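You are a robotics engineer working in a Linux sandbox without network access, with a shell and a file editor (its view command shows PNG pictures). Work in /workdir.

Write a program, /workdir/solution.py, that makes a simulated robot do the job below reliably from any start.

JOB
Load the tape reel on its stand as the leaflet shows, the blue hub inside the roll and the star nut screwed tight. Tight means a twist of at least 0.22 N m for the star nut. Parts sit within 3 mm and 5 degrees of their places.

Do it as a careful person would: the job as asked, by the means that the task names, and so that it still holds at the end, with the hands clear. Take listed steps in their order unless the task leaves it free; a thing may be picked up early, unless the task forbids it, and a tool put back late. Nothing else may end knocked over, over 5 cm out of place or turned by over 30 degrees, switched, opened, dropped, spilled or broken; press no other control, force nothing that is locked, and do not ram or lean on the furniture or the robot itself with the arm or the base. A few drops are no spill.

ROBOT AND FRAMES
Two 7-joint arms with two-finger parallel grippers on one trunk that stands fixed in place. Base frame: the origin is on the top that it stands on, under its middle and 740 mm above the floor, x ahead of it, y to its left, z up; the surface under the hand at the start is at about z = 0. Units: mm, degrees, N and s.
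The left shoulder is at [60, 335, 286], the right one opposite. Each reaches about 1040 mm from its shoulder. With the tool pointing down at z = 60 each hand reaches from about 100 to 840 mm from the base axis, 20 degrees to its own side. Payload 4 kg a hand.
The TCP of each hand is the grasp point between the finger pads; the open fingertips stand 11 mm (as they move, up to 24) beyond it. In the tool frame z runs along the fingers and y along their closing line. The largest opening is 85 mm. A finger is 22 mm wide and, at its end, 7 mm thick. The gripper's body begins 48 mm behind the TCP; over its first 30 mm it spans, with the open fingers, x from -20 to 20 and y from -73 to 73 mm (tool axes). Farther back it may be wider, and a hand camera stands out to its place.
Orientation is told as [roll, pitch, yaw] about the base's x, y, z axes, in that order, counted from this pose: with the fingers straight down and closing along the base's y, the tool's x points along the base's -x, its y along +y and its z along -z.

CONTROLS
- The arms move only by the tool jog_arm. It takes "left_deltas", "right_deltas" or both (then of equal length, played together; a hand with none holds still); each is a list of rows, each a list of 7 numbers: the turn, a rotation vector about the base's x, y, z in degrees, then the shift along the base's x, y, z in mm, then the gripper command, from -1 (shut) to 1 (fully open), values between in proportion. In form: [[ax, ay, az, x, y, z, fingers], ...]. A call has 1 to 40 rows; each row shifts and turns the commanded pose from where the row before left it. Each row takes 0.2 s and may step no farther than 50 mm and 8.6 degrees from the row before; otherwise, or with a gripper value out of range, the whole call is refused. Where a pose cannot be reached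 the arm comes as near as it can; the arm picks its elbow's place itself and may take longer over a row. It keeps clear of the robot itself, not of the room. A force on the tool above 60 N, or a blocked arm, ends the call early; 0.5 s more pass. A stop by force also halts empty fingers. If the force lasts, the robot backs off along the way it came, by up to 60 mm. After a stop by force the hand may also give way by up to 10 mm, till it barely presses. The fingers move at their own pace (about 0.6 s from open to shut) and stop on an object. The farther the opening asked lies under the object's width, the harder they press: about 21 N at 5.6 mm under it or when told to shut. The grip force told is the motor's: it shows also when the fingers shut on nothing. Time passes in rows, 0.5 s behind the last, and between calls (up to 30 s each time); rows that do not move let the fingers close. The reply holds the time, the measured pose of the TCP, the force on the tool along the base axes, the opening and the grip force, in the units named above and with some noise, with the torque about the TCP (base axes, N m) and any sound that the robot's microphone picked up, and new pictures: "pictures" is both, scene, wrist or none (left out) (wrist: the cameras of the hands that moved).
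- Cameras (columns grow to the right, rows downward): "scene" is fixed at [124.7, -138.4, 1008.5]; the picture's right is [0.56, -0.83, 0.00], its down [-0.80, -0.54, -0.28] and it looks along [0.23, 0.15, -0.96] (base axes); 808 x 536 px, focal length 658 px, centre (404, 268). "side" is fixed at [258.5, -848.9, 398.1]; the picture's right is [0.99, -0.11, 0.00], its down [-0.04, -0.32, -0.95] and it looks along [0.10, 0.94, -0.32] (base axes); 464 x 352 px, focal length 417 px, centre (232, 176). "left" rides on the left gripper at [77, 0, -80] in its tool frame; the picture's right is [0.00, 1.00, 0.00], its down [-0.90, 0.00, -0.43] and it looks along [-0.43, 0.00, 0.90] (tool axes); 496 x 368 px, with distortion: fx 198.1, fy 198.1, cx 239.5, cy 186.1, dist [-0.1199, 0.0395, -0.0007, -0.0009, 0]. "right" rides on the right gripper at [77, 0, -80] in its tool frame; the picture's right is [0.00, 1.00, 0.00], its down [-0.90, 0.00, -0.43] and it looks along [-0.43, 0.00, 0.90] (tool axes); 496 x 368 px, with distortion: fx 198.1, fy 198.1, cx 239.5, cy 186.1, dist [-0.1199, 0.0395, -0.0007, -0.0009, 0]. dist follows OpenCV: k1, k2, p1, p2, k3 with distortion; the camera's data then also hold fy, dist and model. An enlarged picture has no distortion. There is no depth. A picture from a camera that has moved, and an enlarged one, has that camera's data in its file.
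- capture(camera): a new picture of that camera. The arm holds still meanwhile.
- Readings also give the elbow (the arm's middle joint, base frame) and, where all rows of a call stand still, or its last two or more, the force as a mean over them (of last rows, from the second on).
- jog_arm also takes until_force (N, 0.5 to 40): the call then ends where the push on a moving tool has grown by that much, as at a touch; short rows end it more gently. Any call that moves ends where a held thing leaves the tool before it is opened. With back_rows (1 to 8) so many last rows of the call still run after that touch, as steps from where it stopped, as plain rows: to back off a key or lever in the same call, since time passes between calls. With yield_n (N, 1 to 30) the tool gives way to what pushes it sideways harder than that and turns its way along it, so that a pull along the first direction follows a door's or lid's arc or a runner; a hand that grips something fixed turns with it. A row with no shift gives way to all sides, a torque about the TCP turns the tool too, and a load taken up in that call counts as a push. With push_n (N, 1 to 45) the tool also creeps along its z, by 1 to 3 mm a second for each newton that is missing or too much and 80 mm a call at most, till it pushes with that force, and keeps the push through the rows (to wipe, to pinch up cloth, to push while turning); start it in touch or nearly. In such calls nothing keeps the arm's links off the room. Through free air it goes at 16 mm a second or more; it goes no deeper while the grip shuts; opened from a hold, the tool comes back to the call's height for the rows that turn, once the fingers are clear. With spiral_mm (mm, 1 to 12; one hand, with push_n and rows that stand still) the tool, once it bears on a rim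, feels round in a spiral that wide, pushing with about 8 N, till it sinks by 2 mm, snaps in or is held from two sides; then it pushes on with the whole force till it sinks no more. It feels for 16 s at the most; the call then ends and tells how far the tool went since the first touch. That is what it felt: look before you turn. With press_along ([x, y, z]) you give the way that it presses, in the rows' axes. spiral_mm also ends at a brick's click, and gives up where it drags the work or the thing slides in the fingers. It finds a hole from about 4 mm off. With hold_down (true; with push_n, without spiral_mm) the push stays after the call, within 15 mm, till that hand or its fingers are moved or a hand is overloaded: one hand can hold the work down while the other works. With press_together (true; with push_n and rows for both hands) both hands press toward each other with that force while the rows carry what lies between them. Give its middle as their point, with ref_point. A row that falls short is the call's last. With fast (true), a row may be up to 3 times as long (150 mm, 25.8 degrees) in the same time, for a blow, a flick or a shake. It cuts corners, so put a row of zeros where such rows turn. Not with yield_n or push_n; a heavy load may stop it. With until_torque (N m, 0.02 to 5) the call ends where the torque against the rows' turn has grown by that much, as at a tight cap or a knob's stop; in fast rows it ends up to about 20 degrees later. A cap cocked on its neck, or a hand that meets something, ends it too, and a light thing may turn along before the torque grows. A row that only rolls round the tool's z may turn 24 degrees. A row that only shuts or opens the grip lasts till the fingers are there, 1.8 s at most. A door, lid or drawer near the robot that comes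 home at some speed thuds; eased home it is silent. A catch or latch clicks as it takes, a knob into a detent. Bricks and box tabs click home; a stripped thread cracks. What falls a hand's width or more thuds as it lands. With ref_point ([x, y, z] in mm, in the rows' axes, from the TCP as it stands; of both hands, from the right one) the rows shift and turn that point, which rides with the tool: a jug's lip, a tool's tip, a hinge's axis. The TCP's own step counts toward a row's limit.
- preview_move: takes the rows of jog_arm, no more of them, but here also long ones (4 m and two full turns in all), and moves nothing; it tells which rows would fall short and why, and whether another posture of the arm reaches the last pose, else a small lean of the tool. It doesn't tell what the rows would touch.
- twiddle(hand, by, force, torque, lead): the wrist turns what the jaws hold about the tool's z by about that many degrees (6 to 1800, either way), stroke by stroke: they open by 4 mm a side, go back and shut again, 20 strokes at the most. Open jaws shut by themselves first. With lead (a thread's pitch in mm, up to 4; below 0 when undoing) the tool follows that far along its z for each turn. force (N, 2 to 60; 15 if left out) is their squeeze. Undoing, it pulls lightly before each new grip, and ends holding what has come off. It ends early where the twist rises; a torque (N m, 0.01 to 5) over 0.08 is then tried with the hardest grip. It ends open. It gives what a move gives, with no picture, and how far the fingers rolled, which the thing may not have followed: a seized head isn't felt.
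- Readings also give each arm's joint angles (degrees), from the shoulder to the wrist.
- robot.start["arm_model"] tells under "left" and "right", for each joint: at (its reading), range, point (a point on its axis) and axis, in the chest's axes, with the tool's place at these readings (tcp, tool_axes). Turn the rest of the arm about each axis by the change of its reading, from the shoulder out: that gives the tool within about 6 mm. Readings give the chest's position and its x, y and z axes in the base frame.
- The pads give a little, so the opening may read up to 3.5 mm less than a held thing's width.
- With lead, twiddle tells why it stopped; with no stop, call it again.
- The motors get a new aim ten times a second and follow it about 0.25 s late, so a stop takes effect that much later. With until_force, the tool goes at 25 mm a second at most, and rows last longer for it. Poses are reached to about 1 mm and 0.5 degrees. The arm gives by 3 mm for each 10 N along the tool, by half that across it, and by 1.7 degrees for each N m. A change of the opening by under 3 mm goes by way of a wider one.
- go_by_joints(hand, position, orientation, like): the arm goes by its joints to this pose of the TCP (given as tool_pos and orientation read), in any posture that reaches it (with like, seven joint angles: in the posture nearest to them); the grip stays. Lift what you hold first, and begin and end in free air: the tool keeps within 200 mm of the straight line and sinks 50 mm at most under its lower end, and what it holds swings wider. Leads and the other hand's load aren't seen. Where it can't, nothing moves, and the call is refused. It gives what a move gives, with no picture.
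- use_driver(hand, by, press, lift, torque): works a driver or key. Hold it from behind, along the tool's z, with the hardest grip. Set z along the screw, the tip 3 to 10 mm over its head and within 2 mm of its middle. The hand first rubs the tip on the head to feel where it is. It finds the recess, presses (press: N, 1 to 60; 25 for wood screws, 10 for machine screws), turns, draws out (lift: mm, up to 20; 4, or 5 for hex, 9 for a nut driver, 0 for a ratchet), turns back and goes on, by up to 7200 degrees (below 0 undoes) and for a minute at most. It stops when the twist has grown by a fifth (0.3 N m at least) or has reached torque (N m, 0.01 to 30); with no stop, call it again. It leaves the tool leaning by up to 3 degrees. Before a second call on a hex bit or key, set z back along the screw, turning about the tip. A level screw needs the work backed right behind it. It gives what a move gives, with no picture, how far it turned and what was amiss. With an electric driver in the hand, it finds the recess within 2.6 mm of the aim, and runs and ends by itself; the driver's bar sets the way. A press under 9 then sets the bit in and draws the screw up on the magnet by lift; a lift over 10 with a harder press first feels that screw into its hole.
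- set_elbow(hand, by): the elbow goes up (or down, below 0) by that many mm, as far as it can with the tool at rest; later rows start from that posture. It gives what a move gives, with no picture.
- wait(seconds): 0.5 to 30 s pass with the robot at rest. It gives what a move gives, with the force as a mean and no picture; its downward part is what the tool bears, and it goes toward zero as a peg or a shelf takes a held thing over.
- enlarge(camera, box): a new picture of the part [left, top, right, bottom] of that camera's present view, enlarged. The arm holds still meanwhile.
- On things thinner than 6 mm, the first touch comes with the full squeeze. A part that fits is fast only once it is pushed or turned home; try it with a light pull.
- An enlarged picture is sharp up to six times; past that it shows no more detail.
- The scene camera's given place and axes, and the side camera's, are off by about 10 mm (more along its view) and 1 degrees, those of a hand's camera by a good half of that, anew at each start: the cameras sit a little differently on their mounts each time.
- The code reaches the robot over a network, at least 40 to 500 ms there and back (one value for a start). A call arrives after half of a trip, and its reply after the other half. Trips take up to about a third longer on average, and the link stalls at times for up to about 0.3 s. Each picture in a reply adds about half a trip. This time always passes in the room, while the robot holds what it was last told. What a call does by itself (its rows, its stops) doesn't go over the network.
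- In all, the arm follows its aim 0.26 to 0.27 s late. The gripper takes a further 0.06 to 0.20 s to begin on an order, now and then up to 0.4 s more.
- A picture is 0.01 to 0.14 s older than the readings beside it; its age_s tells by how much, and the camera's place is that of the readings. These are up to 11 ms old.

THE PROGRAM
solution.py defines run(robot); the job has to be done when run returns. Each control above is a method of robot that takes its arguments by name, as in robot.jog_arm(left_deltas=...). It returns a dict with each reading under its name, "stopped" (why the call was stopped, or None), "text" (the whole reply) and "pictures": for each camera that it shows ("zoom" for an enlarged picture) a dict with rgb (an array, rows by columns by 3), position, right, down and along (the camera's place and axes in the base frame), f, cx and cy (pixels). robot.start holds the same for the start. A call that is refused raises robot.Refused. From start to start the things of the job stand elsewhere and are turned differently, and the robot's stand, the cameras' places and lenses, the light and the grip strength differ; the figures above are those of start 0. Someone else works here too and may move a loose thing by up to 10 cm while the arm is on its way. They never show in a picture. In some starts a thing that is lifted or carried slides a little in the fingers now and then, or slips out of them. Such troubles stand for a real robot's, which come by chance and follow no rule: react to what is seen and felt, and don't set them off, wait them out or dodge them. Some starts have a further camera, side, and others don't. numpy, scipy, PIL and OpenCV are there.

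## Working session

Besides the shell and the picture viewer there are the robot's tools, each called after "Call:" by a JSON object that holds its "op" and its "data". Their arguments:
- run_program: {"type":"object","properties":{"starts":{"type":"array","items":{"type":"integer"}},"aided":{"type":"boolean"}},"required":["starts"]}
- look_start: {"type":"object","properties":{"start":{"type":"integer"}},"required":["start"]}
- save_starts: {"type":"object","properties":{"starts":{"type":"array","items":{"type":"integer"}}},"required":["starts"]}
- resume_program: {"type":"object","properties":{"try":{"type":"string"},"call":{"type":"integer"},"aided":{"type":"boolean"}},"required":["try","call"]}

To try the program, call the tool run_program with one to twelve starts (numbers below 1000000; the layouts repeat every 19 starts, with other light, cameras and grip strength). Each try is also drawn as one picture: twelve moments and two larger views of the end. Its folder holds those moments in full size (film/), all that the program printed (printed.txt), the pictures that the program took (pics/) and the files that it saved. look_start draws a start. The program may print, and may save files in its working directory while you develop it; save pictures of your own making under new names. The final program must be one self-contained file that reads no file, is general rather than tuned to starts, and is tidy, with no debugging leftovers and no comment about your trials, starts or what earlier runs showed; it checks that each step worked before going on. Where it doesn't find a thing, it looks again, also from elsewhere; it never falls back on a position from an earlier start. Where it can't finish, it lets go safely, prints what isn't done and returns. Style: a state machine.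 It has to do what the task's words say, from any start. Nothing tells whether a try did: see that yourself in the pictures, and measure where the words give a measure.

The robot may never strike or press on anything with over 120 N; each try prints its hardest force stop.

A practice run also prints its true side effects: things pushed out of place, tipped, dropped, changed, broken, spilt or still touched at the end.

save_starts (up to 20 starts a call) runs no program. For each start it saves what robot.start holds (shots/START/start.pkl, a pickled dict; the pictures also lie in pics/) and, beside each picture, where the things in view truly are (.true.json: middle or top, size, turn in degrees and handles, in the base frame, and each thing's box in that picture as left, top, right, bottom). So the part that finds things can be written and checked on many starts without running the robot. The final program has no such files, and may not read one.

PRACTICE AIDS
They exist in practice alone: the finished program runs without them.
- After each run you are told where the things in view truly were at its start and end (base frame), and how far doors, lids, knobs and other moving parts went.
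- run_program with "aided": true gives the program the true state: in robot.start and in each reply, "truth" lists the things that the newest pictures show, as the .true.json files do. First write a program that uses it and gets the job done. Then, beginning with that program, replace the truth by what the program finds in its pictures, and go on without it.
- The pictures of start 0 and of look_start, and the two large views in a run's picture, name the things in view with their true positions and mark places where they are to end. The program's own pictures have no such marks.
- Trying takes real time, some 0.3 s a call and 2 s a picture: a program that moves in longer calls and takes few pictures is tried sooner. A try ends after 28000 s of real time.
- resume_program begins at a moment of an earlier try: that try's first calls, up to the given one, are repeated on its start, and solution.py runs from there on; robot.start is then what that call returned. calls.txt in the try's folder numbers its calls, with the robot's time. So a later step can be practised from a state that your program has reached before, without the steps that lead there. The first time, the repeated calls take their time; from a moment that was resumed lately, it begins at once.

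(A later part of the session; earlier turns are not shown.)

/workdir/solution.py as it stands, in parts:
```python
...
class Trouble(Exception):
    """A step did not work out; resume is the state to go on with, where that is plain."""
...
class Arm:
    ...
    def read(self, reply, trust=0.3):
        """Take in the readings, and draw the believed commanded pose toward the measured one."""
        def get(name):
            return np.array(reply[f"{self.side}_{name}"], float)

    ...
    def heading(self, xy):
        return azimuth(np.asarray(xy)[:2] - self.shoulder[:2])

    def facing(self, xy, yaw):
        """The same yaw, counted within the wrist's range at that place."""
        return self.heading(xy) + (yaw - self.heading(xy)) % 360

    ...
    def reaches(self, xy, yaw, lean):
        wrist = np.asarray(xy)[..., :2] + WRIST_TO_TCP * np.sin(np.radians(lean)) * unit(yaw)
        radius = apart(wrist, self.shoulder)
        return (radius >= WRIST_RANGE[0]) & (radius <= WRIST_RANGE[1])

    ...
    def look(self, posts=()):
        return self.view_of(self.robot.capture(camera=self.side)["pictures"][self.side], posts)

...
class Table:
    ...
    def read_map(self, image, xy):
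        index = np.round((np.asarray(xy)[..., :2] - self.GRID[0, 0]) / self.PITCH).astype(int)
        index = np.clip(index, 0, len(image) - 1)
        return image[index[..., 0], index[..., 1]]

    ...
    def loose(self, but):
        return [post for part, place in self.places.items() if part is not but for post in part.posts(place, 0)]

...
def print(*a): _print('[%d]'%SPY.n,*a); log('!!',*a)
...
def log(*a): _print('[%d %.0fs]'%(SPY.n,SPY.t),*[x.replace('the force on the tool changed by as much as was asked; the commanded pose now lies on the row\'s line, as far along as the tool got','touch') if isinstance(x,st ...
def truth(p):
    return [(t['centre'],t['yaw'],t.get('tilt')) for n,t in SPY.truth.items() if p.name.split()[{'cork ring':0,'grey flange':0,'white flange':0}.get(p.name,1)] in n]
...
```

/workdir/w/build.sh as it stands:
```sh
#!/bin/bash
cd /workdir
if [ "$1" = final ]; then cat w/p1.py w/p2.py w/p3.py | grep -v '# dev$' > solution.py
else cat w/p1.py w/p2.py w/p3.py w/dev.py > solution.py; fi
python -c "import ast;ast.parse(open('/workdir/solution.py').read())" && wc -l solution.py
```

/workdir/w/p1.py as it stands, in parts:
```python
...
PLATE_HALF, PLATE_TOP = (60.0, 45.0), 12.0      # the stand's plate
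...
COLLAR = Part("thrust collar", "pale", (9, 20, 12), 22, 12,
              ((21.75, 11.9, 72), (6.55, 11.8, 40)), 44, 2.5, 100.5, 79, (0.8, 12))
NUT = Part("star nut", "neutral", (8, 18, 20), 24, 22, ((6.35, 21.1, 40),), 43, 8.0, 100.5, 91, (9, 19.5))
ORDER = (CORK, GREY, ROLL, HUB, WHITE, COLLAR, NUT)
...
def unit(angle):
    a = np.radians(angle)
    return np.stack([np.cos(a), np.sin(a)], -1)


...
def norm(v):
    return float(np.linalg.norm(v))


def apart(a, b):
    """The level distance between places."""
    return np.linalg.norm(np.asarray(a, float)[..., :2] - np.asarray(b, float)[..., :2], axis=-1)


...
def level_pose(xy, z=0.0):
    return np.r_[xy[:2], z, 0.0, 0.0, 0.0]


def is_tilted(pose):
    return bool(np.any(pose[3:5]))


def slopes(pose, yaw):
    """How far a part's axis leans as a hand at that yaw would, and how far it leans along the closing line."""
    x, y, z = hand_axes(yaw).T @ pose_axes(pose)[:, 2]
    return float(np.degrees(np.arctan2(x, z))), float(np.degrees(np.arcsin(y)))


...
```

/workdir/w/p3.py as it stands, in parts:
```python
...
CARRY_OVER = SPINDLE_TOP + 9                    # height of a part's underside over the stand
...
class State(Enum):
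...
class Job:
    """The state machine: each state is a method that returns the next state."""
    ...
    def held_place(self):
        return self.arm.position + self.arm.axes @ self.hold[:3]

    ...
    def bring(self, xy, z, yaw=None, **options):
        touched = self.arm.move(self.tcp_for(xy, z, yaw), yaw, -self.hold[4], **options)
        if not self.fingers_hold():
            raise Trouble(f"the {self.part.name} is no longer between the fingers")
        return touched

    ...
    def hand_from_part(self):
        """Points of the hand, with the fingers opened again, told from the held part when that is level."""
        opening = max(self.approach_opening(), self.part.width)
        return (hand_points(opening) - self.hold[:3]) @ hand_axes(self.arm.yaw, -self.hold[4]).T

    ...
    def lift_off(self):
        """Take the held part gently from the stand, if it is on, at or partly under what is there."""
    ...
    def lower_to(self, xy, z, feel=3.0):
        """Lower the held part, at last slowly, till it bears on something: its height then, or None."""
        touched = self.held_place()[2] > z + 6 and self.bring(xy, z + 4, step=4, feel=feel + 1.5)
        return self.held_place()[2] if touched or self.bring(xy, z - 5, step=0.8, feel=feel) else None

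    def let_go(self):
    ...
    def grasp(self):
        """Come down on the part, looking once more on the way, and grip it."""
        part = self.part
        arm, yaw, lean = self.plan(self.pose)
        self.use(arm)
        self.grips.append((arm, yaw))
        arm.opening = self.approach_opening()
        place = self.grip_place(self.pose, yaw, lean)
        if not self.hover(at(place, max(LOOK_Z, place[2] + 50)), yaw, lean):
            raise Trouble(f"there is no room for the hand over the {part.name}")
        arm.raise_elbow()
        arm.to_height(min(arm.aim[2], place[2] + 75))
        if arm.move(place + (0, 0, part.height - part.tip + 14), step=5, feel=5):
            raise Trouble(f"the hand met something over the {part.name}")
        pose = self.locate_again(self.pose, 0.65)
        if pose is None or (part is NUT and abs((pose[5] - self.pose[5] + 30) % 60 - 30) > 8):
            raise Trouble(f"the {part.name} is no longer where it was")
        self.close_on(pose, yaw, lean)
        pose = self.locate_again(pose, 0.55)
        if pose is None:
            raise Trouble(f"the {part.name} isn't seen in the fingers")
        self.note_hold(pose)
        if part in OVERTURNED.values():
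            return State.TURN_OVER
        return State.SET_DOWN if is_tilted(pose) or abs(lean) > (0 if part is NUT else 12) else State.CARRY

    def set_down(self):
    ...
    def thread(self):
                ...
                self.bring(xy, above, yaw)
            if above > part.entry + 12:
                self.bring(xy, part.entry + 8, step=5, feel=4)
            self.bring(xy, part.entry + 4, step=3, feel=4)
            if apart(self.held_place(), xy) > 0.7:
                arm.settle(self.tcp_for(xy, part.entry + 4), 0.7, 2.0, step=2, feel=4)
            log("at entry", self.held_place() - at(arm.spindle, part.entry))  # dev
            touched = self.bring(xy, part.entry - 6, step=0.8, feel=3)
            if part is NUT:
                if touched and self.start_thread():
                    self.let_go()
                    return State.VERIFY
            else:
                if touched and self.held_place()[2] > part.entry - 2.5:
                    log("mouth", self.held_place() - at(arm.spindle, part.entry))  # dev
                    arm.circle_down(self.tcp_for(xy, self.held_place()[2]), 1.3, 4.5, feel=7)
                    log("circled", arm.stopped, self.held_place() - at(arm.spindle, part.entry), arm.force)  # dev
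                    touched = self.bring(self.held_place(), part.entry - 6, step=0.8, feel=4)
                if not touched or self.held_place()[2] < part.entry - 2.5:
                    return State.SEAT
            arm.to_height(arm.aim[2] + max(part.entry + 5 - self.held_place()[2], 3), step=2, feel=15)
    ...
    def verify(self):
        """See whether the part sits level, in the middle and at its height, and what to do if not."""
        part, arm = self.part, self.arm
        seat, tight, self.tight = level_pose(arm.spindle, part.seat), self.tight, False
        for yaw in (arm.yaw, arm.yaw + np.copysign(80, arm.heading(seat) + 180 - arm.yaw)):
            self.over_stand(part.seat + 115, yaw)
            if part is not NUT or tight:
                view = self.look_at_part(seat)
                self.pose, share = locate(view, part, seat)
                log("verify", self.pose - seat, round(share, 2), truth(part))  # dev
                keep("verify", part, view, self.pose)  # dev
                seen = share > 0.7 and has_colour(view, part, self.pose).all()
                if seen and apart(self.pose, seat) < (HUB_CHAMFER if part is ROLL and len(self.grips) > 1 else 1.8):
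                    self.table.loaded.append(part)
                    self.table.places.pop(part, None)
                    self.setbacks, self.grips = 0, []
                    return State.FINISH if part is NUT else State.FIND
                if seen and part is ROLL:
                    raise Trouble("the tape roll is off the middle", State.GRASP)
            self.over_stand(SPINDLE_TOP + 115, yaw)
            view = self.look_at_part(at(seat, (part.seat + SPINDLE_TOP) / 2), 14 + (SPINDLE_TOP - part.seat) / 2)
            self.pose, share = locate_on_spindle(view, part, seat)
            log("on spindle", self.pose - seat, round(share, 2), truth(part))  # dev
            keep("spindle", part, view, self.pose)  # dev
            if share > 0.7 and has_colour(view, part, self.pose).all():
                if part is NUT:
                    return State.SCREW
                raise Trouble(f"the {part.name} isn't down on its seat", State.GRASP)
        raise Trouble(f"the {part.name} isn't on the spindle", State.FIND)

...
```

```bash
cd /workdir; awk -F'[][ ]' '$2>=190 && $2<=275' runs/036_start7/log.txt | cut -c1-210 | grep -vE "room|move |jog" | head -50; echo ------; awk -F'[][ ]' '($2>=118 && $2<=150)||($2>=265 && $2<=365)' runs/036_start12/log.txt | cut -c1-210 | grep -vE "room|move |jog"| head -80
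```

```text
[190 342s] == THREAD thrust collar
[191 342s] hold sunk [ 0.   -0.28 -0.54  0.    0.    0.  ] 0.98 [([333.0, 91.0, 115.0], -149.0, 0)] [332.07  90.25 109.5 ]
[191 342s]    turned [-1.79 -0.27  1.38 -0.27  1.68  0.  ] 0.99
[192 344s] at entry [ 0.37 -0.22  3.7 ]
[193 347s] == SEAT thrust collar
[194 348s] stop stopped in row 3 (right hand): touch [331.71  90.76 111.74] [ 0.4 -1.4  0.2] [-0.02  0.03  0.01] 43.8
[194 348s] bears at 87.50005112314878 [ 0.07 -0.32 87.5 ] [ 0.4 -1.4  0.2] [-0.02  0.03  0.01]
[197 359s] stop stopped in row 10 (right hand): touch [331.41  90.66 103.24] [0.8 0.5 0.8] [ 0.   -0.01  0.01] 43.8
[197 359s] bears at 78.99924389984658 [-0.21 -0.38 79.  ] [0.8 0.5 0.8] [ 0.   -0.01  0.01]
[201 363s] == VERIFY thrust collar
[202 364s] elbow [ 247.3 -185.6  633.9]
[203 365s]    -> [ 233.4 -175.   634.5]
[204 365s] verify [-0.03  0.21  0.    0.    0.    0.  ] 0.63 [([332.0, 90.0, 85.0], -150.0, 0)]
[206 366s] on spindle [0.12 1.12 2.03 0.   0.   0.  ] 0.74 [([332.0, 90.0, 85.0], -150.0, 0)]
[206 366s] !! verify: the thrust collar isn't down on its seat
[206 366s] == GRASP thrust collar
[206 366s] plan [32.7, 'right', 167.4, 0.0]
[210 373s] again [332.64  91.31  81.03   0.     0.     0.  ] 0.88 [([332.0, 90.0, 85.0], -150.0, 0)]
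[215 379s] again [332.91  91.11  81.03   0.     0.     0.  ] 0.81 [([332.0, 90.0, 85.0], -149.0, 0)]
[215 379s] grip [  -0.36   -0.43  -24.61    0.      0.   -167.39] 42.9
[215 379s] == CARRY thrust collar
[218 383s] == THREAD thrust collar
[219 383s] hold sunk [0.   0.3  0.03 0.   0.   0.  ] 0.99 [([331.0, 90.0, 114.0], -149.0, 0)] [331.67  91.09 110.23]
[219 383s]    turned [ 0.7   0.14 -0.9   0.69  0.09  0.  ] 1.0
[220 385s] at entry [0.07 0.08 4.13]
[221 389s] == SEAT thrust collar
[223 392s] stop stopped in row 7 (right hand): touch [331.91  90.56 105.54] [ 1.9 -0.2  0.5] [-0.01  0.    0.03] 42.9
[223 392s] bears at 80.92909307227839 [ 0.77  0.38 80.93] [ 1.9 -0.2  0.5] [-0.01  0.    0.03]
[227 397s] == VERIFY thrust collar
[229 398s] verify [-0.23  0.35  0.    0.    0.    0.  ] 0.97 [([332.0, 90.0, 85.0], -149.0, 0)]
[229 398s] == FIND star nut
[229 398s] plan [2.8, 'right', 360.0, 0.0]
[232 405s] found [210.16  76.81   0.     0.     0.    42.58] 0.99 [([211.0, 76.0, 11.0], -17.0, 0)] [0.99, 0.55]
[232 405s] == GRASP star nut
[232 405s] plan [2.3, 'right', 342.6, 0.0]
[233 409s] elbow [ 254.9 -180.   629.2]
[234 411s]    -> [ 179.7 -167.   649.4]
[237 414s] again [209.96  76.84   0.     0.     0.    42.71] 1.0 [([211.0, 76.0, 11.0], -17.0, 0)]
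[242 421s] again [209.89  76.58   0.     0.     0.    42.73] 1.0 [([211.0, 76.0, 11.0], -17.0, 0)]
[242 421s] grip [   0.07   -0.2   -30.04    0.      0.   -299.85] 42.8
[242 421s] == CARRY star nut
[242 421s] via [209.89  76.58] [209.89  76.58   0.  ]
[244 426s] stop stopped in row 9 (right hand): the held thing left the tool; the commanded pose is now the measured one [317.81  88.36 140.34] [ 0.6 -0.6 -0.1] [0.06 0.03 0.02] 0.1
[244 426s] !! carry: the right arm was stopped: stopped in row 9 (right hand): the held thing left the tool; the commanded pose is now the measured one
[244 426s] == RECOVER star nut
[244 426s] LOST at [317.52  88.15 110.3 ] 0.1
[249 431s] now [([127.0, 67.0, 11.0], -53.0, 0)]
[249 431s] == VERIFY star nut
[252 433s] on spindle [ 0.41 -1.51 -6.83  0.    0.    1.06] 0.46 [([127.0, 67.0, 11.0], -53.0, 0)]
[255 438s] on spindle [-0.34 -0.49 -3.89  0.    0.   34.35] 0.36 [([127.0, 67.0, 11.0], -53.0, 0)]
------
[119 270s] at entry [-0.3  -0.44  4.  ]
[120 274s] == SEAT tape roll
[121 275s] stop stopped in row 4 (left hand): touch [461.02 -18.14  67.31] [-0.7  0.1  0.5] [ 0.02  0.   -0.01] 53.5
[121 275s] bears at 41.999781311057944 [-0.09  0.42 42.  ] [-0.7  0.1  0.5] [ 0.02  0.   -0.01]
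[125 281s] == VERIFY tape roll
[126 282s] elbow [312.8 220.6 604.1]
[127 283s]    -> [300.1 207.6 609.2]
[128 283s] verify [0.08 0.16 0.   0.   0.   0.  ] 1.0 [([460.0, -18.0, 53.0], 14.0, 0)]
[130 285s] on spindle [ 0.03 -0.14  0.92  0.    0.    0.  ] 0.95 [([460.0, -18.0, 53.0], 14.0, 0)]
[130 285s] !! verify: the tape roll isn't down on its seat
[130 285s] == GRASP tape roll
[130 285s] plan [114.4, 'left', 138.7, 0.0]
[134 291s] again [460.57 -18.47  43.92   0.     0.     0.  ] 0.89 [([460.0, -18.0, 53.0], 14.0, 0)]
[139 298s] again [460.07 -19.05  43.92   0.     0.     0.  ] 0.88 [([460.0, -18.0, 53.0], 14.0, 0)]
[139 298s] grip [   0.16    0.26  -24.99    0.      0.   -138.71] 53.2
[139 298s] == CARRY tape roll
[142 305s] == THREAD tape roll
[143 305s] hold sunk [ 0.   -0.26 -0.38  0.    0.    0.  ] 0.97 [([460.0, -18.0, 119.0], 13.0, 1)] [460.42 -18.48 109.62]
[143 305s]    turned [ 0.57 -0.34 -1.02 -0.23 -0.84  0.  ] 0.93
[146 312s] at entry [ 0.37 -0.33  4.12]
[147 315s] stop stopped in row 13 (left hand): touch [461.42 -18.14  68.71] [-0.4  1.   0.8] [-0.02  0.03 -0.02] 53.2
[147 315s] == SEAT tape roll
[147 315s] bears at True [ 0.58  0.53 43.72] [-0.4  1.   0.8] [-0.02  0.03 -0.02]
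[265 523s] verify [0.17 0.08 0.   0.   0.   0.  ] 0.99 [([460.0, -18.0, 85.0], -110.0, 0)]
[265 523s] == FIND star nut
[265 523s] plan [3.7, 'left', 120.0, 0.0]
[272 539s] found [378.53  94.19   0.     0.     0.    22.51] 0.97 [([378.0, 95.0, 11.0], -157.0, 0)] [0.97, 0.54]
[272 539s] == GRASP star nut
[272 539s] plan [0.2, 'left', 142.5, 0.0]
[276 548s] again [378.53  94.19   0.     0.     0.    22.51] 0.0 [([432.0, 63.0, 11.0], -155.0, 0)]
[276 548s] !! grasp: the star nut is no longer where it was
[276 548s] == RECOVER star nut
[281 556s] now [([432.0, 63.0, 11.0], -155.0, 0)]
[281 556s] == FIND star nut
[281 556s] plan [0.7, 'left', 120.0, 0.0]
[283 558s] plan [115.9, 'right', 300.0, 0.0]
[291 579s] found [432.71  62.08   0.     0.     0.    25.49] 0.98 [([432.0, 63.0, 11.0], -155.0, 0)] [0.98, 0.61]
[291 579s] == GRASP star nut
[291 579s] plan [191.6, 'right', 265.5, 0.0]
[292 586s] elbow [ 318.7 -197.2  590.3]
[293 587s]    -> [ 284.3 -170.4  603.7]
[296 591s] again [432.04  62.17   0.     0.     0.    25.28] 1.0 [([432.0, 63.0, 11.0], -155.0, 0)]
[300 598s] bearing [431.2   63.86  31.28] [0.3 5.7 2.6]
[300 598s] !! grasp: the fingers met something at the star nut
[300 598s] == RECOVER star nut
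[305 605s] now [([432.0, 63.0, 11.0], -155.0, 0)]
[305 605s] == FIND star nut
[305 605s] plan [98.2, 'right', 300.0, 0.0]
[308 608s] found [432.73  62.06   0.     0.     0.    24.96] 0.99 [([432.0, 63.0, 11.0], -155.0, 0)] [0.99, 0.59]
[308 608s] == GRASP star nut
[308 608s] plan [201.0, 'right', 265.0, 0.0]
[312 618s] again [432.36  62.21   0.     0.     0.    25.47] 1.0 [([432.0, 63.0, 11.0], -155.0, 0)]
[314 622s] stop stopped in row 7 (right hand): touch [432.5   63.06  40.58] [0.5 1.6 0.3] [-0.04  0.04  0.04] 60.2
[314 622s] !! grasp: the fingers met something at the star nut
[314 622s] == RECOVER star nut
[319 628s] now [([432.0, 63.0, 11.0], -155.0, 0)]
[319 628s] == FIND star nut
[319 628s] plan [98.6, 'right', 300.0, 0.0]
[322 631s] found [432.73  61.91   0.     0.     0.    25.17] 0.99 [([432.0, 63.0, 11.0], -155.0, 0)] [0.99, 0.59]
[322 631s] == GRASP star nut
[322 631s] plan [205.6, 'right', 265.2, 0.0]
[326 641s] again [432.32  62.27   0.     0.     0.    25.57] 1.0 [([432.0, 63.0, 11.0], -155.0, 0)]
[328 646s] stop stopped in row 7 (right hand): touch [431.8   63.16  38.98] [ 0.3  3.5 -0.4] [-0.05  0.03  0.11] 60.3
[328 646s] !! grasp: the fingers met something at the star nut
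[328 646s] == RECOVER star nut
[333 652s] now [([432.0, 63.0, 11.0], -155.0, 0)]
[333 652s] == FIND star nut
[333 652s] plan [100.4, 'right', 300.0, 0.0]
[336 654s] found [432.47  62.01   0.     0.     0.    25.31] 0.99 [([432.0, 63.0, 11.0], -155.0, 0)] [0.99, 0.54]
[336 654s] == GRASP star nut
[336 654s] plan [206.8, 'right', 265.3, 0.0]
[340 664s] again [432.23  62.04   0.     0.     0.    25.4 ] 1.0 [([432.0, 63.0, 11.0], -155.0, 0)]
[342 668s] stop stopped in row 7 (right hand): touch [432.3   62.56  41.08] [ 1.   1.9 -0.2] [-0.06  0.04  0.12] 60.4
[342 668s] !! grasp: the fingers met something at the star nut
[342 668s] == RECOVER star nut
[347 674s] now [([432.0, 63.0, 11.0], -155.0, 0)]
[347 674s] == FIND star nut
[347 674s] plan [97.1, 'right', 300.0, 0.0]
[350 677s] found [432.31  62.17   0.     0.     0.    25.31] 0.97 [([432.0, 63.0, 11.0], -155.0, 0)] [0.97, 0.59]
[350 677s] == GRASP star nut
```

```bash
cd /workdir && awk -F'[][ ]' '($2>=350 && $2<=400)' runs/036_start12/log.txt | cut -c1-210 | head -50; grep -n -A24 "def plan" w/p3.py
```

```text
[350 677s] found [432.31  62.17   0.     0.     0.    25.31] 0.97 [([432.0, 63.0, 11.0], -155.0, 0)] [0.97, 0.59]
[350 677s] == GRASP star nut
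[350 677s] plan [205.7, 'left', 85.3, 0.0]
[355 695s] room 100.0
[356 699s] elbow [306.3 293.6 625.5]
[357 700s]    -> [273.1 257.1 644. ]
[360 704s] hidden 0.2288135593220339
[365 711s] hidden 0.03389830508474576
[365 711s] grip [ -0.29   0.03 -30.61   0.     0.   -60.  ] 43.5
[365 711s] == CARRY star nut
[367 714s] via [427.51  74.27] [427.51  74.27   4.5 ]
[369 721s] == THREAD star nut
[370 721s] hold sunk [ 0.   -0.22 -0.81  0.    0.    0.  ] 0.97 [([461.0, -18.0, 120.0], -42.0, 1)] [461.22 -18.73 109.5 ]
[370 721s]    turned [ 0.73 -0.22 -0.91 -0.01 -2.05 -0.68] 0.97
[371 724s] at entry [-0.14 -0.68  3.9 ]
[372 726s] stop stopped in row 8 (left hand): touch [459.82 -18.94 130.31] [ 0.  -1.1  0. ] [ 0.07  0.04 -0.02] 43.5
[372 726s] engage [-0.56 -0.13 99.7 ] [ 0.  -1.1  0. ] [ 0.07  0.04 -0.02]
[373 730s] turned None [-0.07  0.27 98.9 ] [1.1 1.7 2.4] [ 0.    0.03 -0.01] -120.0 [([460.0, -18.0, 110.0], -161.0, 0)]
[374 733s] pulled [-0.07  0.27 99.  ] [ 3.9 -0.3 -6.8] [-0.08 -0.06  0.  ] [([460.0, -18.0, 110.0], -161.0, 0)]
[378 739s] == VERIFY star nut
[379 740s] elbow [290.5 225.4 620.8]
[380 742s]    -> [273.  208.9 629.2]
[382 743s] on spindle [-0.02 -0.13  7.53  0.    0.   18.3 ] 0.97 [([460.0, -18.0, 110.0], -161.0, 0)]
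[382 743s] == SCREW star nut
[389 763s] twiddle None [460.52 -19.24 122.11] -120 63.2 120.0 2 [([460.0, -18.0, 109.0], 78.0, 0)]
[391 777s] twiddle None [460.52 -18.04 121.01] -120 64.0 120.0 2 [([460.0, -18.0, 108.0], -42.0, 0)]
[393 790s] twiddle None [460.62 -19.44 122.41] -120 64.0 120.0 2 [([460.0, -18.0, 108.0], -162.0, 0)]
[395 804s] twiddle None [461.42 -19.04 121.61] -120 63.7 120.0 2 [([460.0, -18.0, 107.0], 78.0, 0)]
[397 817s] twiddle None [459.82 -18.84 121.21] -120 64.2 120.0 2 [([460.0, -18.0, 107.0], -42.0, 0)]
[399 830s] twiddle None [460.82 -18.54 122.51] -120 64.2 120.0 2 [([460.0, -18.0, 106.0], -161.0, 0)]
122:    def plan(self, pose):
123-        """The arm, yaw and lean with which the hand best gets at the present part."""
124-        part, table, choices = self.part, self.table, []
125-        points = hand_points(self.approach_opening())
126-        for arm in self.arms:
127-            middle = arm.heading(pose) + 180
128-            first = middle - 120 + ((pose[5] - middle) % 60 if part is NUT else 0)
129-            for yaw in np.arange(first, middle + 121, 60 if part is NUT else 5):
130-                along, across = slopes(pose, yaw)
131-                lean = arm.best_lean(pose, yaw, along)
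132-                if lean is not None:
133-                    place, axes = self.grip_place(pose, yaw, lean), hand_axes(yaw, lean)
134-                    blind = min(clearance(place + SIGHT_LINE @ axes.T, post) for post in table.stack()) < 12
135-                    tried = sum(arm is other and abs(yaw - before) < 25 for other, before in self.grips[1:])
136-                    cost = (table.crowding(place + points @ axes.T, part)
137-                            + (2.0 if part is ROLL else 0.6) * abs(lean - along) + across ** 2 / 2
138-                            + abs(yaw - middle) / 40 + 6 * blind + 3 * (arm is not self.arm) + 4 * tried
139-                            + 50 * (arm is self.cramped and part not in ORDER)
140-                            + 100 * (not self.clear_of_other_hand(arm, pose)))
141-                    choices.append((cost, arm, yaw, lean))
142-        if not choices:
143-            raise Trouble(f"the {part.name} is out of reach")
144-        log("plan", [x.side if isinstance(x, Arm) else round(float(x), 1) for x in min(choices, key=lambda c: c[0])])  # dev
145-        return min(choices, key=lambda choice: choice[0])[1:]
146-
```

```bash
cd /workdir && python - <<'E'
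def sub(p,old,new):
    s=open(p).read(); assert s.count(old)==1,(p,old,s.count(old)); open(p,'w').write(s.replace(old,new))
P='w/p3.py'
sub(P,'''            first = middle - 120 + ((pose[5] - middle) % 60 if part is NUT else 0)
            for yaw in np.arange(first, middle + 121, 60 if part is NUT else 5):
''','''            for yaw in np.arange(middle - 120 + (pose[5] - middle) % 5, middle + 121, 5):
''')
sub(P,'''                            + 50 * (arm is self.cramped and part not in ORDER)
''','''                            + 40 * is_askew(part, pose, yaw, 1) + 50 * (arm is self.cramped and part not in ORDER)
''')
sub(P,'''        if pose is None or (part is NUT and abs((pose[5] - self.pose[5] + 30) % 60 - 30) > 8):
''','''        if pose is None or is_askew(part, pose, self.pose[5], 8):
''')
sub(P,'''        return State.SET_DOWN if is_tilted(pose) or abs(lean) > (0 if part is NUT else 12) else State.CARRY
''','''        awkward = is_tilted(pose) or is_askew(part, self.pose, yaw, 1) or abs(lean) > (0 if part is NUT else 12)
        return State.SET_DOWN if awkward else State.CARRY
''')
sub('w/p1.py','''def slopes(pose, yaw):''','''def is_askew(part, pose, yaw, tolerance):
    """Whether fingers at that yaw would not lie flat on two lobes each of the star nut."""
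    return part is NUT and abs((pose[5] - yaw + 30) % 60 - 30) > tolerance


def slopes(pose, yaw):''')
sub(P,'''        seat, tight, self.tight = level_pose(arm.spindle, part.seat), self.tight, False
''','''        seat, stuck = level_pose(arm.spindle, part.seat), None
        tight, self.tight = self.tight, False
''')
sub(P,'''                if part is NUT:
                    return State.SCREW
                raise Trouble(f"the {part.name} isn't down on its seat", State.GRASP)
        raise Trouble(f"the {part.name} isn't on the spindle", State.FIND)
''','''                if part is NUT and not tight:
                    return State.SCREW
                stuck = self.pose
        if stuck is None:
            raise Trouble(f"the {part.name} isn't on the spindle", State.FIND)
        self.pose = stuck
        raise Trouble(f"the {part.name} isn't down on its seat", State.SCREW if part is NUT else State.GRASP)
''')
E
cat > w/x_near.py <<'E'

# experiment: put each small part once close beside the stand before it is loaded
RNG=np.random.default_rng(int(__import__('time').time()*1e3%1e6))
MOVED={}
_carry=Job.carry
def carry(s):
    part,arm,t=s.part,s.arm,s.table
    if part not in (NUT,COLLAR) or MOVED.get(part,0)>=(2 if part is NUT else 1): return _carry(s)
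    MOVED[part]=MOVED.get(part,0)+1; s.lift_off(); hand=s.hand_from_part()
    for _ in range(300):
        a=RNG.uniform(0,360); u=unit(a); d=RNG.uniform(74,92); xy=arm.spindle+d*u
        loc=np.abs((xy-t.stand[:2])@unit([t.stand[2],t.stand[2]+90]).T)-PLATE_HALF
        yaw=arm.facing(xy,a+180); yaw2=arm.facing(xy,a)
        yaw=min((yaw,yaw2),key=lambda y:abs(y-arm.heading(xy)-180))
        far=arm.spindle+125*u
        if norm(np.maximum(loc,0))>part.radius+2 and all(arm.reaches(q,yaw,0) for q in (xy,far)) and all(apart(q,p).min()>r+50 for q in (xy,far) for p,r,_ in t.loose(part)) and t.read_map(t.to_tall,far)>80 and apart(far,(0,0))>170: break
    else: return _carry(s)
    s.bring(s.held_place(),CARRY_OVER); s.bring(far,CARRY_OVER,yaw); s.bring(far,4); s.bring(xy,4,step=4,feel=3); s.lower_to(s.held_place(),0)
    s.let_go(); arm.look(); log('PUT',round(d),truth(part)); print('put',part.name,round(float(apart(t.places[part],arm.spindle)))); s.grips=[]; s.setbacks=0
    return State.FIND
Job.carry=carry
E
bash w/build.sh; cat w/x_near.py >> solution.py
```

```text
1631 solution.py
```

Call:
{"op": "run_program", "data": {"starts": [0,2,4,10,12,14,16,18], "aided": true}}

```text
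start 0: the program ran to its end; ended at 777 s after 364 calls; force stops 0; side effects: none; picture: runs/037_start0/film.png
truly, at the start (base frame, mm): cork brake ring middle [434.0, 265.0, 5.0], turned 2.0 degrees; grey flange middle [141.0, 116.0, 8.0], turned 73.0 degrees; fresh tape roll middle [445.0, 114.0, 10.0], turned 163.0 degrees; blue core hub middle [428.0, -29.0, 17.0], turned -91.0 degrees; white flange middle [331.0, -289.0, 8.0], turned -20.0 degrees; thrust collar middle [220.0, -46.0, 6.0], turned 100.0 degrees; star nut middle [485.0, -113.0, 11.0], turned -89.0 degrees; leaflet middle [658.0, -108.0, 133.0], turned -87.0 degrees
truly, at the end (base frame, mm): cork brake ring middle [332.0, -110.0, 35.0], turned 4.0 degrees; grey flange middle [332.0, -110.0, 48.0], turned 72.0 degrees; fresh tape roll middle [332.0, -110.0, 53.0], turned 163.0 degrees; blue core hub middle [332.0, -110.0, 60.0], turned -93.0 degrees; white flange middle [332.0, -110.0, 71.0], turned -20.0 degrees; thrust collar middle [332.0, -110.0, 85.0], turned -65.0 degrees; star nut middle [332.0, -110.0, 101.0], turned 134.0 degrees
[212] put thrust collar 85
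[267] put star nut 88
[291] put star nut 89
[364] The reel is loaded and the star nut is tight.

start 2: the program ran to its end; ended at 854 s after 391 calls; force stops 0; side effects: none; picture: runs/037_start2/film.png
truly, at the start (base frame, mm): cork brake ring middle [311.0, -79.0, 5.0], turned -166.0 degrees; grey flange middle [165.0, -100.0, 8.0], turned 161.0 degrees; fresh tape roll middle [234.0, 86.0, 10.0], turned 157.0 degrees; blue core hub middle [694.0, 108.0, 17.0], turned 117.0 degrees; white flange middle [813.0, -134.0, 8.0], turned 177.0 degrees; thrust collar middle [634.0, -31.0, 6.0], turned -51.0 degrees; star nut middle [410.0, 76.0, 11.0], turned 49.0 degrees; leaflet middle [455.0, 311.0, 133.0], turned 5.0 degrees
truly, at the end (base frame, mm): cork brake ring middle [460.0, -18.0, 35.0], turned -166.0 degrees; grey flange middle [460.0, -18.0, 48.0], turned 161.0 degrees; fresh tape roll middle [460.0, -18.0, 53.0], turned 155.0 degrees; blue core hub middle [460.0, -18.0, 60.0], turned 117.0 degrees; white flange middle [460.0, -17.0, 71.0], turned 177.0 degrees; thrust collar middle [460.0, -18.0, 85.0], turned -44.0 degrees; star nut middle [460.0, -18.0, 101.0], turned -163.0 degrees; leaflet middle [455.0, 311.0, 133.0], turned 5.0 degrees
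[107] grasp: the tape roll is no longer where it was
[234] carry: the right arm was stopped: stopped in row 7 (right hand): the held thing left the tool; the commanded pose is now the measured one
[290] put star nut 89
[314] put star nut 84
[391] The reel is loaded and the star nut is tight.

start 4: the program ran to its end; ended at 880 s after 438 calls; force stops 0; side effects: none; picture: runs/037_start4/film.png
truly, at the start (base frame, mm): cork brake ring middle [276.0, 242.0, 5.0], turned 146.0 degrees; grey flange middle [361.0, 387.0, 8.0], turned -94.0 degrees; fresh tape roll middle [410.0, 228.0, 10.0], turned -91.0 degrees; blue core hub middle [186.0, 89.0, 17.0], turned -152.0 degrees; white flange middle [574.0, -203.0, 8.0], turned 132.0 degrees; thrust collar middle [445.0, -49.0, 6.0], turned 104.0 degrees; star nut middle [414.0, 62.0, 11.0], turned -19.0 degrees; leaflet middle [632.0, 155.0, 133.0], turned -81.0 degrees
truly, at the end (base frame, mm): cork brake ring middle [332.0, 90.0, 35.0], turned 141.0 degrees; grey flange middle [332.0, 90.0, 48.0], turned -96.0 degrees; fresh tape roll middle [333.0, 90.0, 53.0], turned -93.0 degrees; blue core hub middle [332.0, 90.0, 60.0], turned -152.0 degrees; white flange middle [333.0, 90.0, 71.0], turned 133.0 degrees; thrust collar middle [332.0, 90.0, 85.0], turned 91.0 degrees; star nut middle [332.0, 90.0, 101.0], turned -2.0 degrees
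[201] put thrust collar 77
[216] grasp: the fingers met something at the thrust collar
[231] grasp: the fingers met something at the thrust collar
[245] grasp: the fingers met something at the thrust collar
[259] grasp: the fingers met something at the thrust collar
[273] grasp: the fingers met something at the thrust collar
[343] put star nut 83
[367] put star nut 84
[438] The reel is loaded and the star nut is tight.

start 10: the program ran to its end; ended at 817 s after 368 calls; force stops 0; side effects: none; picture: runs/037_start10/film.png
truly, at the start (base frame, mm): cork brake ring middle [511.0, -98.0, 5.0], turned 98.0 degrees; grey flange middle [713.0, 148.0, 8.0], turned -120.0 degrees; fresh tape roll middle [695.0, -48.0, 10.0], turned 180.0 degrees; blue core hub middle [551.0, 127.0, 17.0], turned 129.0 degrees; white flange middle [241.0, -60.0, 8.0], turned 21.0 degrees; thrust collar middle [398.0, 127.0, 6.0], turned 141.0 degrees; star nut middle [392.0, -25.0, 11.0], turned -24.0 degrees; leaflet middle [500.0, -320.0, 133.0], turned -177.0 degrees
truly, at the end (base frame, mm): cork brake ring middle [540.0, 18.0, 35.0], turned 97.0 degrees; grey flange middle [540.0, 18.0, 48.0], turned -121.0 degrees; fresh tape roll middle [540.0, 19.0, 53.0], turned 179.0 degrees; blue core hub middle [540.0, 18.0, 60.0], turned 129.0 degrees; white flange middle [541.0, 18.0, 71.0], turned 20.0 degrees; thrust collar middle [540.0, 18.0, 85.0], turned 78.0 degrees; star nut middle [540.0, 18.0, 101.0], turned 7.0 degrees; leaflet middle [500.0, -320.0, 133.0], turned -177.0 degrees
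[201] put thrust collar 87
[213] grasp: the fingers didn't get the thrust collar
[272] put star nut 83
[296] put star nut 92
[368] The reel is loaded and the star nut is tight.

start 12: the program ran to its end; ended at 916 s after 401 calls; force stops 0; side effects: none; picture: runs/037_start12/film.png
truly, at the start (base frame, mm): cork brake ring middle [440.0, -192.0, 5.0], turned -87.0 degrees; grey flange middle [211.0, -185.0, 8.0], turned -159.0 degrees; fresh tape roll middle [244.0, 66.0, 10.0], turned 13.0 degrees; blue core hub middle [702.0, -13.0, 17.0], turned 71.0 degrees; white flange middle [866.0, -69.0, 8.0], turned -130.0 degrees; thrust collar middle [599.0, -104.0, 6.0], turned -109.0 degrees; star nut middle [378.0, 95.0, 11.0], turned -157.0 degrees; leaflet middle [529.0, 282.0, 133.0], turned -3.0 degrees
truly, at the end (base frame, mm): cork brake ring middle [460.0, -18.0, 35.0], turned -87.0 degrees; grey flange middle [460.0, -18.0, 48.0], turned -159.0 degrees; fresh tape roll middle [460.0, -18.0, 53.0], turned 12.0 degrees; blue core hub middle [460.0, -18.0, 60.0], turned 71.0 degrees; white flange middle [460.0, -19.0, 71.0], turned -132.0 degrees; thrust collar middle [460.0, -18.0, 85.0], turned -123.0 degrees; star nut middle [460.0, -18.0, 101.0], turned 136.0 degrees; leaflet middle [529.0, 282.0, 133.0], turned -3.0 degrees
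[238] put thrust collar 91
[294] put star nut 92
[320] put star nut 77
[401] The reel is loaded and the star nut is tight.

start 14: the program ran to its end; ended at 856 s after 412 calls; force stops 0; side effects: none; picture: runs/037_start14/film.png
truly, at the start (base frame, mm): cork brake ring middle [186.0, 198.0, 5.0], turned 155.0 degrees; grey flange middle [253.0, 439.0, 8.0], turned 0.0 degrees; fresh tape roll middle [451.0, 232.0, 10.0], turned 8.0 degrees; blue core hub middle [399.0, 95.0, 17.0], turned -131.0 degrees; white flange middle [370.0, -172.0, 8.0], turned 26.0 degrees; thrust collar middle [408.0, 425.0, 6.0], turned -138.0 degrees; star nut middle [143.0, 30.0, 11.0], turned 102.0 degrees; leaflet middle [648.0, 248.0, 133.0], turned -95.0 degrees
truly, at the end (base frame, mm): cork brake ring middle [332.0, 190.0, 35.0], turned 144.0 degrees; grey flange middle [332.0, 190.0, 48.0], turned -1.0 degrees; fresh tape roll middle [332.0, 190.0, 53.0], turned 8.0 degrees; blue core hub middle [332.0, 190.0, 60.0], turned -135.0 degrees; white flange middle [332.0, 190.0, 71.0], turned 26.0 degrees; thrust collar middle [332.0, 190.0, 85.0], turned 127.0 degrees; star nut middle [332.0, 190.0, 101.0], turned -168.0 degrees
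[47] grasp: the cork ring is no longer where it was
[123] carry: the grey flange is no longer between the fingers
[267] put thrust collar 84
[319] put star nut 89
[334] carry: the left arm was stopped: stopped in row 7 (left hand): the held thing left the tool; the commanded pose is now the measured one
[412] The reel is loaded and the star nut is tight.

start 16: the program ran to its end; ended at 792 s after 377 calls; force stops 0; side effects: none; picture: runs/037_start16/film.png
truly, at the start (base frame, mm): cork brake ring middle [442.0, 119.0, 5.0], turned -22.0 degrees; grey flange middle [310.0, -177.0, 8.0], turned -15.0 degrees; fresh tape roll middle [316.0, 25.0, 10.0], turned -12.0 degrees; blue core hub middle [604.0, -35.0, 17.0], turned 61.0 degrees; white flange middle [763.0, 183.0, 8.0], turned -100.0 degrees; thrust collar middle [508.0, -101.0, 6.0], turned 176.0 degrees; star nut middle [705.0, -184.0, 11.0], turned -25.0 degrees; leaflet middle [423.0, 300.0, 133.0], turned 8.0 degrees
truly, at the end (base frame, mm): cork brake ring middle [460.0, -18.0, 35.0], turned -21.0 degrees; grey flange middle [460.0, -18.0, 48.0], turned -15.0 degrees; fresh tape roll middle [460.0, -18.0, 53.0], turned -12.0 degrees; blue core hub middle [460.0, -18.0, 60.0], turned 64.0 degrees; white flange middle [461.0, -18.0, 71.0], turned -100.0 degrees; thrust collar middle [460.0, -18.0, 85.0], turned 99.0 degrees; star nut middle [460.0, -18.0, 101.0], turned 117.0 degrees; leaflet middle [423.0, 300.0, 133.0], turned 8.0 degrees
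[214] put thrust collar 89
[273] put star nut 92
[298] put star nut 85
[377] The reel is loaded and the star nut is tight.

start 18: the program ran to its end; ended at 813 s after 373 calls; force stops 0; side effects: none; picture: runs/037_start18/film.png
truly, at the start (base frame, mm): cork brake ring middle [567.0, 118.0, 5.0], turned 15.0 degrees; grey flange middle [887.0, 31.0, 8.0], turned 118.0 degrees; fresh tape roll middle [600.0, -91.0, 10.0], turned 178.0 degrees; blue core hub middle [696.0, 27.0, 17.0], turned 171.0 degrees; white flange middle [245.0, 64.0, 8.0], turned -38.0 degrees; thrust collar middle [320.0, -105.0, 6.0], turned 115.0 degrees; star nut middle [475.0, 197.0, 11.0], turned -25.0 degrees; leaflet middle [453.0, -281.0, 133.0], turned -179.0 degrees
truly, at the end (base frame, mm): cork brake ring middle [540.0, 18.0, 35.0], turned 2.0 degrees; grey flange middle [540.0, 18.0, 48.0], turned 118.0 degrees; fresh tape roll middle [540.0, 18.0, 53.0], turned 179.0 degrees; blue core hub middle [540.0, 18.0, 60.0], turned 172.0 degrees; white flange middle [540.0, 19.0, 71.0], turned -36.0 degrees; thrust collar middle [540.0, 18.0, 85.0], turned 29.0 degrees; star nut middle [540.0, 18.0, 101.0], turned 2.0 degrees; leaflet middle [453.0, -281.0, 133.0], turned -179.0 degrees
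[221] put thrust collar 88
[275] put star nut 88
[301] put star nut 77
[373] The reel is loaded and the star nut is tight.
```

```bash
cd /workdir && awk -F'[][ ]' '($2>=201 && $2<=300)' runs/037_start4/log.txt | cut -c1-170 | grep -E "plan|stop|bear|grip|PUT|== (SET|CARRY)|now|hidden" | head -40; echo; awk -F'[][ ]' '($2>=201 && $2<=235)' runs/037_start10/log.txt | cut -c1-170 | grep -E "plan|stop|bear|grip|PUT|== (SET|CARRY)|now|hidden|again|found"
```

```text
[201 364s] PUT 74 [([260.0, 63.0, 6.0], 91.0, 0)]
[201 364s] plan [272.0, 'left', 15.0, 0.0]
[209 383s] plan [260.6, 'left', 15.0, 0.0]
[216 395s] stop stopped in row 6 (left hand): touch [257.99  62.62  29.46] [-2.4  0.4  0.7] [-0.03 -0.13  0.1 ] 61.2
[221 401s] now [([260.0, 63.0, 6.0], 91.0, 0)]
[221 401s] plan [260.6, 'left', 15.0, 0.0]
[224 402s] plan [268.4, 'left', 15.0, 0.0]
[231 414s] stop stopped in row 6 (left hand): touch [258.89  63.12  31.66] [-1.6  0.4  2.1] [-0.01 -0.06  0.07] 61.2
[236 419s] now [([260.0, 63.0, 6.0], 91.0, 0)]
[236 419s] plan [272.4, 'left', 15.0, 0.0]
[239 421s] plan [255.7, 'left', 15.0, 0.0]
[245 430s] stop stopped in row 6 (left hand): touch [258.79  62.52  30.16] [-2.7  0.   0.5] [ 0.03 -0.09  0.04] 61.1
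[250 436s] now [([260.0, 63.0, 6.0], 91.0, 0)]
[250 436s] plan [259.7, 'left', 15.0, 0.0]
[253 437s] plan [268.6, 'left', 15.0, 0.0]
[259 449s] stop stopped in row 6 (left hand): touch [258.49  62.82  30.56] [-2.4 -0.5  1.1] [ 0.01 -0.11  0.08] 61.2
[264 454s] now [([260.0, 63.0, 6.0], 91.0, 0)]
[264 454s] plan [272.6, 'left', 15.0, 0.0]
[267 456s] plan [268.5, 'left', 15.0, 0.0]
[273 465s] stop stopped in row 6 (left hand): touch [259.09  63.02  31.96] [-2.5 -0.1  0.6] [ 0.03 -0.06  0.06] 61.5
[278 471s] now [([260.0, 63.0, 6.0], 91.0, 0)]
[278 471s] plan [270.1, 'left', 195.0, 0.0]
[288 496s] plan [214.0, 'left', 15.0, 0.0]
[291 500s] plan [268.3, 'left', 195.0, 0.0]
[295 512s] hidden 0.0

[201 394s] PUT 87 [([536.0, -70.0, 6.0], 78.0, 0)]
[201 394s] plan [67.0, 'left', 90.0, 0.0]
[204 396s] found [534.54 -69.97   0.     0.     0.     0.  ] 1.0 [([536.0, -70.0, 6.0], 78.0, 0)] [1.0]
[204 396s] plan [59.2, 'left', 90.0, 0.0]
[209 405s] again [534.59 -69.56   0.     0.     0.     0.  ] 1.0 [([536.0, -70.0, 6.0], 78.0, 0)]
[218 418s] now [([500.0, -139.0, 6.0], 78.0, 0)]
[218 418s] plan [59.2, 'left', 90.0, 0.0]
[220 419s] plan [0.1, 'left', 135.0, 0.0]
[223 424s] found [ 499.28 -139.63    0.      0.      0.      0.  ] 1.0 [([500.0, -139.0, 6.0], 78.0, 0)] [1.0]
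[223 424s] plan [0.1, 'left', 135.0, 0.0]
[227 432s] again [ 499.25 -139.45    0.      0.      0.      0.  ] 1.0 [([500.0, -139.0, 6.0], 78.0, 0)]
[232 438s] again [ 498.62 -139.67    0.      0.      0.      0.  ] 1.0 [([500.0, -140.0, 6.0], 78.0, 0)]
[232 438s] grip [   0.37    0.1   -24.06    0.      0.   -135.  ] 43.8
[232 438s] == CARRY thrust collar
```

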